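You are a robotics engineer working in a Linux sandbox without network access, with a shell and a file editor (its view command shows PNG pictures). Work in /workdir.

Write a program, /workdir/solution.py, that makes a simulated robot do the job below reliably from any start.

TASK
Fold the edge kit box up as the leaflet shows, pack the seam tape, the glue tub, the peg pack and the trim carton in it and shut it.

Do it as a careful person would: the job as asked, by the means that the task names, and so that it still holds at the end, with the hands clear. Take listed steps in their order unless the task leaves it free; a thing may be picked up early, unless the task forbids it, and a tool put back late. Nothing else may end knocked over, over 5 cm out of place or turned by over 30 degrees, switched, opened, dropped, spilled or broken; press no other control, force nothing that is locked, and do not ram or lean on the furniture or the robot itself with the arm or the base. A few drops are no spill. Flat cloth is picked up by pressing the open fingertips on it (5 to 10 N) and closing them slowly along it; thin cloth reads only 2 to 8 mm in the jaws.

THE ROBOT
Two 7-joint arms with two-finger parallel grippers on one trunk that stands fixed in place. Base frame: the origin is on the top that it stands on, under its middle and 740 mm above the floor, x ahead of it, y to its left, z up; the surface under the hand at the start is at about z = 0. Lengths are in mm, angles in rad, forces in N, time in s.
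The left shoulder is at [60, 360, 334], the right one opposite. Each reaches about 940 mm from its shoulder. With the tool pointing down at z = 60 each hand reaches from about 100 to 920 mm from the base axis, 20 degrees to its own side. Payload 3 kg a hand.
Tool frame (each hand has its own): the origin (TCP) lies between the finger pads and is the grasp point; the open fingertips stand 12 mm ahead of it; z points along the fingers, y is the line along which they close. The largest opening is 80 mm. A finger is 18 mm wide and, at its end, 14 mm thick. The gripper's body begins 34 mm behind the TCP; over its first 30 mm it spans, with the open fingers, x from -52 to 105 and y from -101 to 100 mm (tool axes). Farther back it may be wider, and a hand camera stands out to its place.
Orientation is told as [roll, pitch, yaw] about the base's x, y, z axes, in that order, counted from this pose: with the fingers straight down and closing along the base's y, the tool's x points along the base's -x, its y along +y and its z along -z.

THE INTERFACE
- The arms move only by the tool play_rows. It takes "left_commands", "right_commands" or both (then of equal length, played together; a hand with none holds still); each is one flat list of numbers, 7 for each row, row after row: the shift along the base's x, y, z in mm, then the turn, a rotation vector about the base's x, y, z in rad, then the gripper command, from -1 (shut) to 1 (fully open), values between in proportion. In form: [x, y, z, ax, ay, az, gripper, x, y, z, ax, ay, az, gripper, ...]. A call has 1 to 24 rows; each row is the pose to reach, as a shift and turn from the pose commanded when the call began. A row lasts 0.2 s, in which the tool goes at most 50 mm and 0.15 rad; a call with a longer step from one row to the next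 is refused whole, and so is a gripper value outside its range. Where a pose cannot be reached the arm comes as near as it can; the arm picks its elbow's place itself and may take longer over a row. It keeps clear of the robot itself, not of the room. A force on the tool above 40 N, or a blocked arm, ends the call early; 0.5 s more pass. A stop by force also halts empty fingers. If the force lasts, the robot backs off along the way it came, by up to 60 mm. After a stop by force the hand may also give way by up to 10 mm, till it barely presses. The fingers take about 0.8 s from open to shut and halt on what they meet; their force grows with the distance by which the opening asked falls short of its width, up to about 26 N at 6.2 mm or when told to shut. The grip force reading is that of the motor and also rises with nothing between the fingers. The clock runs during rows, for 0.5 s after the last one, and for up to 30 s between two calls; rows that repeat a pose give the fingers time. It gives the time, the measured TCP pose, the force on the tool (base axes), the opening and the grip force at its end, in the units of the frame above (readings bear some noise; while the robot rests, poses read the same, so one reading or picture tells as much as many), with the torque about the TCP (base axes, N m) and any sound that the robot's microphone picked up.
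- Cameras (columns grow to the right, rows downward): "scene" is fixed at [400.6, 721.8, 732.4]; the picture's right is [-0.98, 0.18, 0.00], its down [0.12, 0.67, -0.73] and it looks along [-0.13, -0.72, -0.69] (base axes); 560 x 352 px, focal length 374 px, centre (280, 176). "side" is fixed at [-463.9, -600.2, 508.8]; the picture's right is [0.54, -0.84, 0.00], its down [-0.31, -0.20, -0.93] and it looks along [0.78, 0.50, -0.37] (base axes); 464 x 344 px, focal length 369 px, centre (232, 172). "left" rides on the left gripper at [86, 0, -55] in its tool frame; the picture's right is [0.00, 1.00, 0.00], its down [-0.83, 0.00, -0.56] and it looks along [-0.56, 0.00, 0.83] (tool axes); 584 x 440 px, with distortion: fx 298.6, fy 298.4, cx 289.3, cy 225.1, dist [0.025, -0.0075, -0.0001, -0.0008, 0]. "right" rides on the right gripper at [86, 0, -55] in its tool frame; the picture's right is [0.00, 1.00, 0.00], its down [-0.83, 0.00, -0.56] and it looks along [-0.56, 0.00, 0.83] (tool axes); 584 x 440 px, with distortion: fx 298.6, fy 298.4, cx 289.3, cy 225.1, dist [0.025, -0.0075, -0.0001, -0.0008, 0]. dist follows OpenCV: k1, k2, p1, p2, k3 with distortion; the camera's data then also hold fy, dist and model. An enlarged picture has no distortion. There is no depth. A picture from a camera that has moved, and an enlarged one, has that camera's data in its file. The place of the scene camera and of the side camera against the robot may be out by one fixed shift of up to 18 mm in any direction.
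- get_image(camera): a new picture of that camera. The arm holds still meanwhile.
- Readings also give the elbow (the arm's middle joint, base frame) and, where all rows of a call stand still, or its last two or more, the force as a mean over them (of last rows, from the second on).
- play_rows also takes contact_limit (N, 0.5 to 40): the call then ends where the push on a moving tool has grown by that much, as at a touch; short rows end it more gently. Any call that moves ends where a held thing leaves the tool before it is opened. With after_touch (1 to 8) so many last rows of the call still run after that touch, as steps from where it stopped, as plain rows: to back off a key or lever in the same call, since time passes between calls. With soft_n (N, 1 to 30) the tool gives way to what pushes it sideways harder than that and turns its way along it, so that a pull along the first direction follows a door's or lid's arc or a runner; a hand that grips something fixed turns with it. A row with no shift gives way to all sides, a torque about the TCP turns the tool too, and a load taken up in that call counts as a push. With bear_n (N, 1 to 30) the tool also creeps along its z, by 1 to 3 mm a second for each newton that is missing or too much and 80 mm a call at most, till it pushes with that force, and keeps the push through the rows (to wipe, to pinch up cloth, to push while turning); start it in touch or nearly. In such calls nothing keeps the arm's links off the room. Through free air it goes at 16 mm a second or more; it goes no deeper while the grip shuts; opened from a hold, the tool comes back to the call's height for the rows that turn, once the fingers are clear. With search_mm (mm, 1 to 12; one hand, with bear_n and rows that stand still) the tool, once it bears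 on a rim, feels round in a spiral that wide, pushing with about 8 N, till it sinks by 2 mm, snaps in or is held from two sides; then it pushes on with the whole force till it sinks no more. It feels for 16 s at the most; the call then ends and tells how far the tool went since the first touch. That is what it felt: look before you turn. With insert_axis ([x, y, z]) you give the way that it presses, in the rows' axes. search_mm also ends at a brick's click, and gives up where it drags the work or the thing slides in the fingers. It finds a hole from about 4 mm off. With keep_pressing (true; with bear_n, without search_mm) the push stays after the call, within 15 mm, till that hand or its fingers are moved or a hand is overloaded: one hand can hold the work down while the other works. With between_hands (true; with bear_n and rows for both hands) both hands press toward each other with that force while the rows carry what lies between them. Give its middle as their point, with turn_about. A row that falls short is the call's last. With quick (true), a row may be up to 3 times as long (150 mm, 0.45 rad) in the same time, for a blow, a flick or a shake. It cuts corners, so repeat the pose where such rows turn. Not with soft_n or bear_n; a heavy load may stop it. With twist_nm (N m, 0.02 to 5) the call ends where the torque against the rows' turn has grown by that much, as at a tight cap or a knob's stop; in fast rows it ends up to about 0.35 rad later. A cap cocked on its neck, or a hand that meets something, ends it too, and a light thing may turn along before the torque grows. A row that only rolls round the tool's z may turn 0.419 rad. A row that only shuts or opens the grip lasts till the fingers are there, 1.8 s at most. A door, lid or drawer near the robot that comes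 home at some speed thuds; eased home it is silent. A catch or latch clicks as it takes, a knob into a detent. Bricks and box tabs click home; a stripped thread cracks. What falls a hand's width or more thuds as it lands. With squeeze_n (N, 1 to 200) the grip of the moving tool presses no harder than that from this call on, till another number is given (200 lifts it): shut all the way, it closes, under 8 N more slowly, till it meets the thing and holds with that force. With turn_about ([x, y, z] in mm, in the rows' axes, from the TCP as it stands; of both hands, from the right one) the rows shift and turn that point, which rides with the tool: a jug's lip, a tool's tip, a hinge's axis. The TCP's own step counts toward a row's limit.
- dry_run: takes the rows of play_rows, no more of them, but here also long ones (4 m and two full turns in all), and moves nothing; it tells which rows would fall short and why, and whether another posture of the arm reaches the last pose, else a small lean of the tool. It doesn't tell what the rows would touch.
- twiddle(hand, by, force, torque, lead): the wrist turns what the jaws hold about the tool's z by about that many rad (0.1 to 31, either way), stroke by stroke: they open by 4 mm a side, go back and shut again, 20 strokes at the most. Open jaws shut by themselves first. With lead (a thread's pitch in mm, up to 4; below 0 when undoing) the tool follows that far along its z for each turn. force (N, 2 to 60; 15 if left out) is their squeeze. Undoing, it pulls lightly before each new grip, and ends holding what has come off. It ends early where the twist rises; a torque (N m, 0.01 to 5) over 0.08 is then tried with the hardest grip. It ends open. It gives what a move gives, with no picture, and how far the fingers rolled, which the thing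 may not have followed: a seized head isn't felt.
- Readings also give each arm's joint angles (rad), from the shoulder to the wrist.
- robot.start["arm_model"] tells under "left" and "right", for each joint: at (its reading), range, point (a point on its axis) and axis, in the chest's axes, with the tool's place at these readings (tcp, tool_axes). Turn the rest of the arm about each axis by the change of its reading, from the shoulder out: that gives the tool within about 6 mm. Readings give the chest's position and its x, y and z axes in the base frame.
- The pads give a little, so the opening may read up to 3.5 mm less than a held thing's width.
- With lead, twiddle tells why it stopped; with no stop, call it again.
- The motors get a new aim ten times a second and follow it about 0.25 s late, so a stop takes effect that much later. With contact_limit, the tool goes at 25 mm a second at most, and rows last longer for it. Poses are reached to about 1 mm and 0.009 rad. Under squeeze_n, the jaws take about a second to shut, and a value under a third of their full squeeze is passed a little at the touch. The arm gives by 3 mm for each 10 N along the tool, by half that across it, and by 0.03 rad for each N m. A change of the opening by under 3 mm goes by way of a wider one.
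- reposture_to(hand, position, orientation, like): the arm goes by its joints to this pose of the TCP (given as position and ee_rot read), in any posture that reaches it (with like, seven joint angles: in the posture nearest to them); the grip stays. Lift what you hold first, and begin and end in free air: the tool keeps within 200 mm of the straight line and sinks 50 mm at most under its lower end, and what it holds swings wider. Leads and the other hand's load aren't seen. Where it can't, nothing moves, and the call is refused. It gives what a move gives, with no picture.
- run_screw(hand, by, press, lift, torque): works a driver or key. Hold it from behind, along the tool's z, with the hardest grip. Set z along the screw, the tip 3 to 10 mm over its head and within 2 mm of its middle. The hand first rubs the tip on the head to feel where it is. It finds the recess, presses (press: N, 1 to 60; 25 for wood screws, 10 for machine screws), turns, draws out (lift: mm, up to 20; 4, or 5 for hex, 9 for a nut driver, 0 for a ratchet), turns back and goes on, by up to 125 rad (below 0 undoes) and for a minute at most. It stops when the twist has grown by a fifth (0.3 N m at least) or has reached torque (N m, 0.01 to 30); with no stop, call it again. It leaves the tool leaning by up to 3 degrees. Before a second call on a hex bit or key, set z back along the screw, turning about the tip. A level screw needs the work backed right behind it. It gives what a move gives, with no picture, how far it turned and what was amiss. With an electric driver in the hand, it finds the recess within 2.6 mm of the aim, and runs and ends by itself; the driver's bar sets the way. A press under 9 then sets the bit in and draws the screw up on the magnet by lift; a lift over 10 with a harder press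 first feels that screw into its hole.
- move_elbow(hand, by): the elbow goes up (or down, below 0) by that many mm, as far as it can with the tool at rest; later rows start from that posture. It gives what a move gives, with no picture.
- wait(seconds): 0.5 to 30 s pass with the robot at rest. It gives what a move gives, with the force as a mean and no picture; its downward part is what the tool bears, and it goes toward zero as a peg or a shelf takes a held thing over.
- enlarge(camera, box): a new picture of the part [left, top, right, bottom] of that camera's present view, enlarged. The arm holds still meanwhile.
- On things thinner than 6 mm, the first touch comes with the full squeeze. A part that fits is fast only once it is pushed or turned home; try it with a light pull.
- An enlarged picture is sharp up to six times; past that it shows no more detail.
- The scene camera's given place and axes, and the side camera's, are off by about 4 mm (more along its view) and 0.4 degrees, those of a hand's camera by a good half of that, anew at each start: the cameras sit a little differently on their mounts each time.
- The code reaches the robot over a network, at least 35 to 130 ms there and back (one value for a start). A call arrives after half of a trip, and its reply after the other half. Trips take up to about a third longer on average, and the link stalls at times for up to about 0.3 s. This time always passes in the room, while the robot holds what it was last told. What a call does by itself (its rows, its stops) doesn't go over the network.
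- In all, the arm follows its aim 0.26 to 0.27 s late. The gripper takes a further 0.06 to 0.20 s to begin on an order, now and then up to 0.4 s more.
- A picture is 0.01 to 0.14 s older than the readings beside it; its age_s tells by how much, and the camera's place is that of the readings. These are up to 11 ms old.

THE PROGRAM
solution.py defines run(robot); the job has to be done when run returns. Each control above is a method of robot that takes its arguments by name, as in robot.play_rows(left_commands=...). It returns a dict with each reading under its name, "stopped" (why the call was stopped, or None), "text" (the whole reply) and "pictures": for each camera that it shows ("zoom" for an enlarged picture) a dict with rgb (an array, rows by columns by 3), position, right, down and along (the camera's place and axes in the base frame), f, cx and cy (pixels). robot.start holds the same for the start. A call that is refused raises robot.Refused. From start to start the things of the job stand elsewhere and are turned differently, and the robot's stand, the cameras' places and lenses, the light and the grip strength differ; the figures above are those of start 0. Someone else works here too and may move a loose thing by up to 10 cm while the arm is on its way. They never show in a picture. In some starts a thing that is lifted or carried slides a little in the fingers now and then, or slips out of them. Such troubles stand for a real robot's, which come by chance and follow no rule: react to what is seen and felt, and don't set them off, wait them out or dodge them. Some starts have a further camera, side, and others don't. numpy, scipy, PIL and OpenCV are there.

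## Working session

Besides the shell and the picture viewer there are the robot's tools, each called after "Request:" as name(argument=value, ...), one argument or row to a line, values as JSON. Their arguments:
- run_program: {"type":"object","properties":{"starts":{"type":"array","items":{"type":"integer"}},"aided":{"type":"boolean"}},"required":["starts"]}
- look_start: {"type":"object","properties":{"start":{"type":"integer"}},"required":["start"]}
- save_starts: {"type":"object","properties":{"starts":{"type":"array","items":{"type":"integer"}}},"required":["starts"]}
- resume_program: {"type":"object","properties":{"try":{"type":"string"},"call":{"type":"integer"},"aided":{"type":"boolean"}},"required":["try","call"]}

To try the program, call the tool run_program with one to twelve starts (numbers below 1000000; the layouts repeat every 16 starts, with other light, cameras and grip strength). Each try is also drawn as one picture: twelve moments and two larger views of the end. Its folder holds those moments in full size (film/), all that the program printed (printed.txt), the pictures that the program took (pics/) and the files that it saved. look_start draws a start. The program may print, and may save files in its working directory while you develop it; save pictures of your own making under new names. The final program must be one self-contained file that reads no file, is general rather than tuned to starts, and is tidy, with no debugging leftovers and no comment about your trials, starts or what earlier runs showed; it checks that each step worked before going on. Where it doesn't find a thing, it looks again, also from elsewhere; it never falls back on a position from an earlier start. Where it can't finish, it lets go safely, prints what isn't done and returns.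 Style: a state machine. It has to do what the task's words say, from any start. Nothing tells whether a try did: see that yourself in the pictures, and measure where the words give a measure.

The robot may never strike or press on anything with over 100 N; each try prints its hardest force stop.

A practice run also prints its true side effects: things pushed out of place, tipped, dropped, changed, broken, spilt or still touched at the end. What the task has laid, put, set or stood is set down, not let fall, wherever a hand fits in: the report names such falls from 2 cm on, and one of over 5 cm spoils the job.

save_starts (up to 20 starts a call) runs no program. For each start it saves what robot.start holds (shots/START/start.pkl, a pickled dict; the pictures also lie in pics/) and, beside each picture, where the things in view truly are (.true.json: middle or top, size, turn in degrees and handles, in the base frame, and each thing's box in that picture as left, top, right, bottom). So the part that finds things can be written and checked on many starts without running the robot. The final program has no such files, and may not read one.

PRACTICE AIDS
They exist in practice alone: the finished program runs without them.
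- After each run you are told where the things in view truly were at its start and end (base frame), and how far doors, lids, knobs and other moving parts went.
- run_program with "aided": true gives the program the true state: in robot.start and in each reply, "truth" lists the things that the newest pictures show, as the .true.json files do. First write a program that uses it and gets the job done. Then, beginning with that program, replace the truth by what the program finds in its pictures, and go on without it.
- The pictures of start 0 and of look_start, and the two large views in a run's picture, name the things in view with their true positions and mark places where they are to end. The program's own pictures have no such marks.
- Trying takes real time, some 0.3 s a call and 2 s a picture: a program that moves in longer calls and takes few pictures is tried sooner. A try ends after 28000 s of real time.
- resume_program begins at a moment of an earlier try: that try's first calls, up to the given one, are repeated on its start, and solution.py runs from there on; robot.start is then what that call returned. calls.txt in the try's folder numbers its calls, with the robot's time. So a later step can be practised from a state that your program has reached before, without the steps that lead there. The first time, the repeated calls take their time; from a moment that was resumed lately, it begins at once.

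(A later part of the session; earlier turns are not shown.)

```bash
cd /workdir; wc -l src/*; cat src/10_geometry* src/30_motion*
```

```text
  218 src/10_geometry.py
  238 src/20_vision.py
  213 src/30_motion.py
  109 src/40_bench.py
  434 src/50_folding.py
  302 src/60_packing.py
   86 src/70_job.py
 1600 total
"""Fold the edge kit box, pack four things in it and shut it.

Lengths are in mm and angles in degrees. The box frame has its origin on the table under the middle of the
box's floor, with y toward the lid and z up.
"""
import math
import re
from collections import namedtuple
from contextlib import suppress
from functools import partial

import cv2
import numpy as np
from scipy.spatial.transform import Rotation


class Trouble(Exception):
    """A step did not work."""


class OutOfReach(Trouble):
    """An arm did not get to a pose."""


# ---------------------------------------------------------------- geometry

HANDS = ('left', 'right')
SIDE = {'left': -1, 'right': 1}
OTHER = {'left': 'right', 'right': 'left'}
TOOL_DOWN = np.diag([-1.0, 1.0, -1.0])
DOWN = np.array([0.0, 0.0, -1.0])
TIP = 12.0            # the fingertips stand this far ahead of the TCP
FINGER_HALF = 8.5     # half the width of a fingertip
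FINGER_THICK = 12.3
FAR_EDGE = (-FINGER_HALF, 0.0, TIP)   # the fingertips' edge that faces away from the camera
CAMERA = np.array([86.0, 0.0, -55.0])
CAMERA_TILT = 34.0
HAND_POINTS = np.array([(x, y, z) for x in (-20, 20) for y in range(-102, 103, 34) for z in (-34, -100)]
                       + [(x, y, z) for x in (-31, 31) for y in (-55, 0, 55) for z in (-44, -100)]
                       + [(x, y, z) for x in (-52, 75, 105) for y in (-18, 18) for z in (-43, -80)]
                       + [(x, y, z) for x in (-38, 38) for y in (-38, 38) for z in (-120, -170, -220)], float)
HAND_BALLS = np.array([(0, y, -67, 34) for y in range(-72, 73, 24)] + [(x, 0, -62, 22) for x in (-32, 55, 86)]
                      + [(0, 0, z, 46) for z in range(-215, -120, 30)] + [(0, y, -8, 18) for y in (-45, 0, 45)], float)

Pose = namedtuple('Pose', 'p R opening', defaults=[None])


def cos(angle):
    return math.cos(math.radians(angle))


def sin(angle):
    return math.sin(math.radians(angle))


def heading(angle):
    return np.array([cos(angle), sin(angle)])


def wrap(angle, middle=0.0, period=360.0):
    return (angle - middle + period / 2) % period - period / 2 + middle


def turn(axis, angle):
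    return cv2.Rodrigues(np.asarray(axis, float) * math.radians(angle))[0]


def turn_z(angle):
    return turn((0, 0, 1), angle)


def rotvec(R):
    return Rotation.from_matrix(R).as_rotvec()


def yaw_of(R):
    return math.degrees(math.atan2(-R[1, 0], -R[0, 0]))


def moved(pose, shift, opening=None):
    return Pose(pose.p + shift, pose.R, pose.opening if opening is None else opening)


def raised(pose, height, opening=None):
    return moved(pose, -height * DOWN, opening)


def backed_off(pose, distance):
    return moved(pose, -distance * pose.R[:, 2])


class Frame:
    """A place and a heading on the table."""

    def __init__(self, x=0.0, y=0.0, yaw=0.0):
        self.o, self.yaw, self.Q = np.array([x, y, 0.0]), yaw, turn_z(yaw)

    def point(self, p):
        return np.asarray(p, float) @ self.Q.T + self.o

    def local(self, p):
        return (np.asarray(p, float) - self.o) @ self.Q

    def child(self, x, y, yaw=0.0):
        return Frame(*self.point((x, y, 0))[:2], self.yaw + yaw)

    def tool(self, yaw, lean=0.0, toward=0.0):
        """Fingers down, turned by yaw, with the wrist leaning toward the given heading."""
        return self.Q @ turn((-sin(toward), cos(toward), 0), lean) @ turn_z(yaw) @ TOOL_DOWN

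    def put(self, p, R, opening=None, at=(0.0, 0.0, TIP)):
        """The pose that brings the tool's point `at` to p."""
        return Pose(self.point(p) - R @ np.asarray(at, float), R, opening)


BASE = Frame()


def rectangle(x0, x1, y0, y1):
    return [(x0, y0), (x1, y0), (x1, y1), (x0, y1)]


def circle(radius):
    return [radius * heading(angle) for angle in range(0, 360, 10)]


def box_panels():
    """name: (parent, a point of the hinge, the outward direction, the outline in the flat blank)"""
    wing = [(81.5, 136.5), (96, 142.5), (107, 153.5), (116.5, 169), (122.9, 183), (122.9, 260.5), (81.5, 277)]
    panels = {
        'floor': (None, None, None, rectangle(-86.5, 86.5, -81.5, 81.5)),
        'front wall': ('floor', (0, -81.5), (0, -1), rectangle(-86.5, 86.5, -130.5, -81.5)),
        'wall top': ('front wall', (0, -130.5), (0, -1), rectangle(-84, 84, -137.4, -130.5)),
        'inner wall': ('wall top', (0, -137.4), (0, -1), [(-81, -184.3), (81, -184.3), (83.7, -137.4), (-83.7, -137.4)]),
        'back wall': ('floor', (0, 81.5), (0, 1), rectangle(-86.5, 86.5, 81.5, 130.5)),
        'lid': ('back wall', (0, 130.5), (0, 1), rectangle(-81.5, 81.5, 130.5, 283.4)),
        'flap': ('lid', (0, 283.4), (0, 1), [(-77, 283.4), (77, 283.4), (65.3, 323.8), (-65.3, 323.8)]),
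    }
    for side, s in (('left', -1), ('right', 1)):
        panels[side + ' tab'] = ('inner wall', (0, -184.3), (0, -1), rectangle(30 * s, 63 * s, -187.2, -184.3))
        panels[side + ' side'] = ('floor', (86.5 * s, 0), (s, 0), rectangle(86.5 * s, 135.5 * s, -78.5, 78.5))
        panels[side + ' wing'] = ('lid', (81.5 * s, 0), (s, 0), [(s * x, y) for x, y in wing])
        for end, t, tip in (('front', -1, 138), ('back', 1, 134.5)):
            ear = [(89.5, 78.5), (133.6, 78.5), (133.6, tip - 20), (123.6, tip), (89.5, tip)]
            panels[f'{side} {end} ear'] = (side + ' side', (0, 78.5 * t), (0, t), [(s * x, t * y) for x, y in ear])
    return panels


PANELS = box_panels()
CARD = 3.0


def panel_frames(folds):
    """Each panel's turn and shift in the box frame, for the given fold angles."""
    frames = {}
    for name, (parent, hinge, out, _) in PANELS.items():
        if parent is None:
            frames[name] = (np.eye(3), np.zeros(3))
        else:
            pivot, Q = np.array([*hinge, CARD / 2]), turn((out[1], -out[0], 0), folds.get(name, 0.0))
            R, t = frames[parent]
            frames[name] = (R @ Q, t + R @ (pivot - Q @ pivot))
    return frames


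def plates(box, folds):
    """The corners of every panel, on both its faces, in the base frame."""
    return [box.point(np.array([(x, y, z) for z in (0, CARD) for x, y in PANELS[name][3]]) @ R.T + t)
            for name, (R, t) in panel_frames(folds).items()]


def rim_samples(spacing=7.0):
    """Points along every panel's rim: the panel's number, the point and the rim's direction."""
    rows = []
    for k, (_, _, _, outline) in enumerate(PANELS.values()):
        corners = np.array(outline, float)
        for a, b in zip(corners, np.roll(corners, -1, axis=0)):
            length = np.linalg.norm(b - a)
            n = int(length / spacing)
            rows += [(k, *(a + (b - a) * (i + 1) / (n + 1)), z, *(b - a) / length, 0)
                     for i in range(n) for z in (0, CARD)]
    rows = np.array(rows)
    return rows[:, 0].astype(int), rows[:, 1:4], rows[:, 4:]


RIM_PANEL, RIM_POINT, RIM_WAY = rim_samples()


def rims(box, folds):
    """The rim samples and their directions in the base frame."""
    R, t = (np.array(part)[RIM_PANEL] for part in zip(*panel_frames(folds).values()))
    return box.point(np.einsum('nij,nj->ni', R, RIM_POINT) + t), np.einsum('nij,nj->ni', R, RIM_WAY) @ box.Q.T


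class Item(namedtuple('Item', 'name length width height hole colour berth slide')):
    """A thing to pack. It is set down at its berth in the box frame and then slid along x."""

    @property
    def round(self):
        return self.length == self.width

    def outline(self):
        if self.round:
            return circle(self.width / 2)
        return rectangle(-self.length / 2, self.length / 2, -self.width / 2, self.width / 2)


ITEMS = (Item('seam tape', 54, 54, 19, 32, (3, 14, 0.25), (15, 44), 35),
         Item('glue tub', 50, 50, 23, 0, (315, 30, 0.15), (-24, 46), 0),
         Item('peg pack', 80, 40, 22, 0, (174, 14, 0.2), (3, -24), -56),
         Item('trim carton', 70, 45, 20, 0, (43, 10, 0.56), (18, -25), 0))
LEAFLET = rectangle(-96, 96, -210, 210)


def footprint(item, place):
    return place.point([(x, y, 0) for x, y in item.outline()])


# ---------------------------------------------------------------- motion

SHOULDER = {'left': np.array([60.0, 360.0]), 'right': np.array([60.0, -360.0])}
HOME = {'left': Pose(np.array([310.0, 170.0, 260.0]), BASE.tool(-90), 80),
        'right': Pose(np.array([310.0, -170.0, 260.0]), BASE.tool(90), 80)}
ASIDE = {'left': Pose(np.array([400.0, 430.0, 330.0]), BASE.tool(-60), 80),
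         'right': Pose(np.array([370.0, -560.0, 330.0]), BASE.tool(30), 80)}
SHOULDER_HEIGHT = 334
NEAREST_WRIST = 290   # the wrist gets no nearer than this to its own shoulder
ROWS_PER_CALL = 24
FULL_SQUEEZE = 200


def wrist_yaw(hand, pose):
    """The tool's yaw, counted within the range that the wrist can turn through at that place."""
    x, y = pose.p[:2] - SHOULDER[hand]
    return wrap(yaw_of(pose.R), math.degrees(math.atan2(y, x)) + (45 if hand == 'right' else -45))


def wrist_place(hand, pose):
    return backed_off(pose, 215).p - (*SHOULDER[hand], SHOULDER_HEIGHT)


def shoulder_room(hand, *poses):
    """By how much the wrist, in the worst of the poses, is farther from its shoulder than it has to be."""
    return min(np.linalg.norm(wrist_place(hand, pose)) for pose in poses) - NEAREST_WRIST


def kept_off(hand, pose, room):
    """The pose, moved straight away from the shoulder if the wrist has less room than that."""
    x, y, z = wrist_place(hand, pose)
    lack = math.sqrt(max(0.0, (NEAREST_WRIST + room) ** 2 - z * z)) / math.hypot(x, y) - 1
    return moved(pose, max(0.0, lack) * np.array([x, y, 0.0]))


def route(hand, start, goal):
    """The way from one pose to another that leads round the shoulder and turns the wrist round its free side."""
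    def features(pose):
        yaw = wrist_yaw(hand, pose)
        return [*pose.p, *rotvec(pose.R @ BASE.tool(yaw).T), yaw, min(15.0, shoulder_room(hand, pose))]

    way = [kept_off(hand, Pose(f[:3], Rotation.from_rotvec(f[3:6]).as_matrix() @ BASE.tool(f[6])), f[7])
           for f in np.linspace(features(start), features(goal), 7)[1:-1]]
    return [raised(pose, 0, goal.opening) for pose in way] + [goal]


def hand_gap(a, b):
    """How far two hands, taken as clusters of balls, keep off each other."""
    centres, radii = [pose.p + HAND_BALLS[:, :3] @ pose.R.T for pose in (a, b)], HAND_BALLS[:, 3]
    return (np.linalg.norm(centres[0][:, None] - centres[1], axis=2) - radii[:, None] - radii).min()


def same(a, b):
    return np.linalg.norm(a.p - b.p) < 3 and np.linalg.norm(a.R - b.R) < 0.03 and b.opening in (None, a.opening)


class Arms:
    """Plays paths of poses and keeps track of the pose that each hand was last told to take."""

    def __init__(self, robot):
        self.robot, self.reply = robot, robot.start
        self.aim = {hand: self.pose(hand) for hand in HANDS}

    def call(self, control, **arguments):
        try:
            return getattr(self.robot, control)(**arguments)
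        except self.robot.Refused as refusal:
            raise Trouble(f'{control} was refused: {refusal}') from None

    def pose(self, hand):
        R = Rotation.from_euler('xyz', self.reply[hand + '_ee_rot']).as_matrix() @ TOOL_DOWN
        return Pose(np.array(self.reply[hand + '_position'], float), R, self.width(hand))

    def tip(self, hand):
        pose = self.pose(hand)
        return pose.p + TIP * pose.R[:, 2]

    def width(self, hand):
        return self.reply[hand + '_grip_width']

    def force(self, hand):
        return np.array(self.reply.get(hand + '_mean force', self.reply[hand + '_force']), float)

    def sync(self, hand):
        self.aim[hand] = self.pose(hand)._replace(opening=self.aim[hand].opening)

    def keys(self, hand, path):
        """The present aim and the path, with the opening filled in where a pose leaves it as it is."""
        keys = [self.aim[hand]]
        for pose in path:
            keys.append(pose if pose.opening is not None else pose._replace(opening=keys[-1].opening))
        return keys

    def rows(self, hand, path, step, spin):
        """Poses along the path, at most `step` mm and `spin` degrees apart, and closer at both ends."""
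        keys = self.keys(hand, path)
        legs = [(b.p - a.p, rotvec(b.R @ a.R.T)) for a, b in zip(keys, keys[1:])]
        spans = [max(np.linalg.norm(shift) / step, math.degrees(np.linalg.norm(twist)) / spin) for shift, twist in legs]
        spans = [span if span > 1e-6 else 1.0 for span in spans]
        ends, slowest = np.cumsum(spans), min(1.0, 5 / step)
        rows, done, pace = [], 0.0, 0.0
        while done < ends[-1] - 1e-6:
            pace = min(1.0, pace + max(slowest, 0.34), max(slowest, 0.4 * (ends[-1] - done)))
            done = min(ends[-1], done + pace)
            k = int(np.searchsorted(ends, done - 1e-9))
            part = 1 - (ends[k] - done) / spans[k]
            R = Rotation.from_rotvec(part * legs[k][1]).as_matrix() @ keys[k].R
            rows.append(Pose(keys[k].p + part * legs[k][0], R, keys[k + 1].opening))
        return rows

    def commands(self, hand, rows):
        aim = self.aim[hand]
        return [float(value) for row in rows
                for value in (*(row.p - aim.p), *rotvec(row.R @ aim.R.T), np.clip(row.opening / 40 - 1, -1, 1))]

    def play(self, paths, step=35.0, spin=7.5, carrying=False, **options):
        """Follow a path with one hand or both. Tells whether a touch ended the move; other stops are trouble.

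        Card that slides out from between the fingers matters only when the hand is carrying it.
        """
        paths = {hand: self.rows(hand, path, step, spin) for hand, path in paths.items()}
        length = max(map(len, paths.values()))
        for done in range(0, length, ROWS_PER_CALL):
            numbers = range(done, min(length, done + ROWS_PER_CALL))
            batch = {hand: [rows[min(k, len(rows) - 1)] for k in numbers] for hand, rows in paths.items()}
            self.reply = self.call('play_rows', **options,
                                   **{hand + '_commands': self.commands(hand, rows) for hand, rows in batch.items()})
            stop, short = self.reply['stopped'], 'out of reach' in self.reply['text']
            for hand, rows in batch.items():
                self.aim[hand] = rows[-1]
                astray = np.linalg.norm(self.pose(hand).p - rows[-1].p) > 2.5 > np.linalg.norm(self.force(hand))
                if stop or short or astray or 'bear_n' in options:
                    self.sync(hand)
            if stop and 'as much as was asked' in stop:
                return True
            if short or stop and 'near the other arm' in stop:
                raise OutOfReach('a pose is out of reach')
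            if stop and (carrying or 'left the tool' not in stop):
                raise Trouble(stop)
            if stop:
                row = re.search(r'row (\d+)', stop)
                done += int(row.group(1)) - 1 if row else len(numbers)
                rest = {hand: rows[done:] or rows[-1:] for hand, rows in paths.items()}
                return self.play(rest, step, spin, **options)
        return False

    def move(self, hand, *path, **options):
        return self.play({hand: path}, **options)

    def shift(self, hand, by, **options):
        return self.move(hand, moved(self.aim[hand], by), **options)

    def stay(self, hand, rows, opening=None, **options):
        self.move(hand, *[raised(self.aim[hand], 0, opening)] * rows, step=1, **options)

    def settle(self, hand, pose, step):
        """Go to a pose in free air and take out what the arm misses it by."""
        self.move(hand, pose, step=step)
        for _ in range(2):
            if np.linalg.norm(self.pose(hand).p - pose.p) > 0.25:
                self.sync(hand)
                self.move(hand, pose, step=2)

    def bear(self, hand, force, rows, **options):
        self.stay(hand, rows, bear_n=force, insert_axis=DOWN.tolist(), **options)

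    def wait(self, seconds):
        self.reply = self.call('wait', seconds=seconds)

    def reaches(self, hand, path):
        reply = self.call('dry_run', **{hand + '_commands': self.commands(hand, self.keys(hand, path)[1:])})
        return f'{hand} hand would fall short' not in reply

    def roam(self, paths, step):
        """Follow paths through free air, unless the hands would meet on them."""
        ways = [self.rows(hand, paths.get(hand, [self.aim[hand]]), step, 7.5) for hand in HANDS]
        gaps = [hand_gap(*(way[min(k, len(way) - 1)] for way in ways)) for k in range(max(map(len, ways)))]
        if min(gaps) < min(3, gaps[0] - 2):
            raise OutOfReach('the hands would meet')
        if paths:
            self.play(paths, step)

    def rise(self, height, hands=HANDS):
        """Up, till the TCP is at least that high."""
        paths = {}
        for hand in hands:
            self.sync(hand)
            lack = height - self.aim[hand].p[2]
            if lack > 1:
                paths[hand] = [kept_off(hand, raised(self.aim[hand], lack * k / 3), 0) for k in (1, 2, 3)]
        self.roam(paths, 20)

    def travel(self, **goals):
        goals = {hand: goal for hand, goal in goals.items() if not same(self.aim[hand], goal)}
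        self.roam({hand: route(hand, self.aim[hand], goal) for hand, goal in goals.items()}, 35)

    def home(self, hands=HANDS):
        """The hands high over the work, with the elbows in their plain posture."""
        for group in [hands] + [[hand] for hand in hands] * 2:
            with suppress(OutOfReach):
                self.rise(120, group)
                self.travel(**{hand: HOME[hand] for hand in group})
        for hand in hands:
            joints = self.reply[hand + '_joint angles']
            if abs(joints[2]) > 0.05 or abs(joints[4]) > 0.08 or not same(self.aim[hand], HOME[hand]):
                x, y = HOME[hand].p[:2] - SHOULDER[hand]
                bearing = SIDE[hand] * math.atan2(y, x)
                self.reply = self.call('reposture_to', hand=hand, position=HOME[hand].p.tolist(),
                                       orientation=[0.0, 0.0, SIDE[hand] * math.pi / 2],
                                       like=[bearing, -0.3, 0.0, 2.6, 0.0, 0.8, bearing - math.pi / 2])
            self.sync(hand)
```

```bash
cd /workdir; cat src/40_bench* src/70_job*
```

```text
# ---------------------------------------------------------------- what the cameras have shown

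TRAY = {name: 90.0 for name in ('left side', 'right side', 'left front ear', 'right front ear',
                                'front wall', 'wall top', 'inner wall')}

# The robot's mast and the feet of its arms, as upright cylinders: x, y, radius and height.
ROBOT_FEET = ([(0, 0, 55, 80), (30, 0, 42, 122), (-75, 0, 42, 122), (-15, 0, 30, 200), (-45, 0, 32, 300), (-70, 0, 32, 400)]
              + [(x, y, *size) for y in (-360, 360) for x, *size in ((60, 78, 100), (60, 66, 400), (-15, 92, 100))])


def camera_over(x, y, z):
    """The pose in which the hand's camera looks straight down from that place."""
    return BASE.put((x, y, z), BASE.tool(0, CAMERA_TILT, 0), 80, CAMERA)


class Bench:
    """Looks at the table and keeps what is known of the box, the items and their surroundings."""

    def __init__(self, arms):
        self.arms = arms
        self.seats = {hand: np.zeros(6) for hand in HANDS}
        self.box, self.folds = None, {}
        self.hoped = {}         # the fold angles that the present step should leave
        self.settled = set()    # the folds that are done and no longer measured
        self.places, self.bare, self.leaflet, self.wall = {}, None, None, None
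        self.tours = 0

    def view(self, hand):
        return View(self.arms.call('get_image', camera=hand)['pictures'][hand], self.seats[hand])

    def views(self):
        return [self.view(hand) for hand in HANDS]

    def tour(self):
        """Pictures of the whole table, taken from other places each time."""
        dx, dy = ((0, 0), (30, -110), (-20, 60))[self.tours % 3]
        self.tours += 1
        self.arms.rise(320)
        stations = ((BASE.put((400, 150 + dy, 318), TOOL_DOWN, 80), BASE.put((400, -280 + dy, 318), TOOL_DOWN, 80)),
                    (camera_over(260 + dx, 20 + dy, 450), camera_over(260 + dx, -330 + 2 * dy, 450)),
                    (camera_over(260 + dx, 310, 420), camera_over(260 + dx, -30, 420)))
        views = []
        for left, right in stations:
            self.arms.travel(left=left, right=right)
            views += self.views()
        self.arms.home()
        return views + self.views()

    def survey(self):
        """Find the flat blank, by which the cameras are set right, and all that stands round it."""
        views = self.tour()
        fit = fit_box(views, *align_box(views, search_box(views, {}), {})[1:], seats=list(self.seats.values()))
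        if fit.matched < 500 or fit.share < 0.8:
            raise Trouble('the flat box is not found')
        self.box, self.bare = fit.box, bare_table(views, fit.box, {})
        self.leaflet = search_leaflet(self.bare)
        self.wall = TABLE.places()[self.bare.sum(1) > 40, 0, 0].max()
        self.find_items(views, ITEMS)
        spots = TABLE.draw(*(footprint(item, place) for item, place in self.places.items()))
        self.bare |= TABLE.grow(spots, 25)

    def find_items(self, views, items):
        for item in items:
            score, place = search_item(views, item)
            if score < 0.6:
                raise Trouble(f'the {item.name} is not found')
            self.places[item] = place

    def find_box(self, views):
        """Find the box again, with its folds as they were or as the last step should have left them."""
        before = {**dict.fromkeys(self.hoped, 0.0), **self.folds}
        guesses = [{**before, **self.hoped}] + [before] * bool(self.hoped)
        free = [name for name in before if name not in self.settled and not name.endswith('ear')]
        for start in (lambda folds: self.box, lambda folds: search_box(views, folds)):
            _, box, folds = max((align_box(views, start(folds), folds, free) for folds in guesses), key=lambda a: a[0])
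            fit = fit_box(views, box, folds, free)
            if fit.matched > 40 and fit.share > 0.7:
                self.box, self.folds, self.hoped = fit.box, fit.folds, {}
                return True
        return False

    def look(self):
        """Take the hands out of the way and see where and how the box stands."""
        self.arms.home()
        if not (self.find_box(self.views()) or self.find_box(self.tour())):
            raise Trouble('the box is not found')

    def glance(self):
        """See where the box stands without moving the hands."""
        if not self.find_box(self.views()):
            raise Trouble('the box is not where it was')

    def angle(self, name):
        return self.folds.get(name, 0.0)

    def expect(self, name, low, high):
        if not low <= self.angle(name) <= high:
            raise Trouble(f'the {name} stands at {self.angle(name):.0f} degrees')

    def clearance(self, pose):
        """How far a hand in that pose keeps off the leaflet, the wall behind the table and the robot's feet."""
        points = pose.p + HAND_POINTS @ pose.R.T
        x, y, z = self.leaflet.local(points).T
        gaps = [np.maximum(np.abs(y) - 210, np.abs(x) - 96 * (1 - z / 265)) - 8, self.wall - points[:, 0] - 5]
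        gaps += [np.maximum(np.linalg.norm(points[:, :2] - centre, axis=1) - radius, points[:, 2] - height)
                 for *centre, radius, height in ROBOT_FEET]
        return np.min(gaps)


# ---------------------------------------------------------------- the state machine

TRIES = 6


class Job:
    """Runs the states in turn. A state acts, checks what it did and raises Trouble if that is not right."""

    def __init__(self, robot):
        self.arms = Arms(robot)
        self.bench = Bench(self.arms)
        self.folder, self.packer = folder, packer = Folder(self.arms, self.bench), Packer(self.arms, self.bench)
        self.states = {
            'find everything': self.bench.survey,
            'clear the table': packer.clear_table,
            'fold up the left side': partial(folder.fold_side, 'left'),
            'fold up the right side': partial(folder.fold_side, 'right'),
            'turn in the right front ear': partial(folder.fold_front_ear, 'right'),
            'turn in the left front ear': partial(folder.fold_front_ear, 'left'),
            'roll and lock the front wall': folder.fold_front,
            'turn in the back ears': folder.fold_back_ears,
            'crease the flap': folder.fold_flap,
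            'crease the left wing': partial(folder.fold_wing, 'left'),
            'crease the right wing': partial(folder.fold_wing, 'right'),
            'lift the lid': folder.lift_lid,
            'raise the back wall': folder.raise_back_wall,
            **{'pack the ' + item.name: partial(self.pack, item) for item in ITEMS},
            'shut the lid': folder.shut_lid,
        }
        self.state = next(iter(self.states))

    def pack(self, item):
        self.folder.bring(PACK_AT)
        self.packer.pack(item)

    def let_go(self):
        """Set down what is held, open the fingers and draw the hands back."""
        arms = self.arms
        self.packer.put_aside()
        for hand in HANDS:
            arms.sync(hand)
            if arms.tip(hand)[2] < 170:
                if arms.aim[hand].opening == 0 and arms.width(hand) > 0.8:
                    arms.stay(hand, 3, min(80, arms.width(hand) + 20))
                clear = raised(arms.aim[hand], 12)
                arms.move(hand, clear, kept_off(hand, backed_off(clear, 30), 0), step=8)
        arms.home()

    def recover(self):
        self.let_go()
        if self.state == 'find everything':
            return
        if self.state.startswith(('clear', 'pack')):
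            self.bench.find_items(self.bench.tour(), [item for item in ITEMS if item not in self.packer.packed])
        self.bench.look()

    def remaining(self):
        names = list(self.states)
        return names[names.index(self.state):]

    def run(self):
        failures = 0
        while self.state:
            try:
                if failures:
                    self.recover()
                self.states[self.state]()
            except Trouble as trouble:
                failures += 1
                print(f'Could not {self.state}: {trouble}.')
                if failures == TRIES:
                    return self.give_up()
            else:
                self.state, failures = next(iter(self.remaining()[1:]), None), 0
        print('The box is folded, packed and shut.')

    def give_up(self):
        try:
            self.let_go()
        except Trouble as trouble:
            print(f'Could not draw the hands back: {trouble}.')
        print('Not done: ' + ', '.join(self.remaining()) + '.')


def run(robot):
    Job(robot).run()
```

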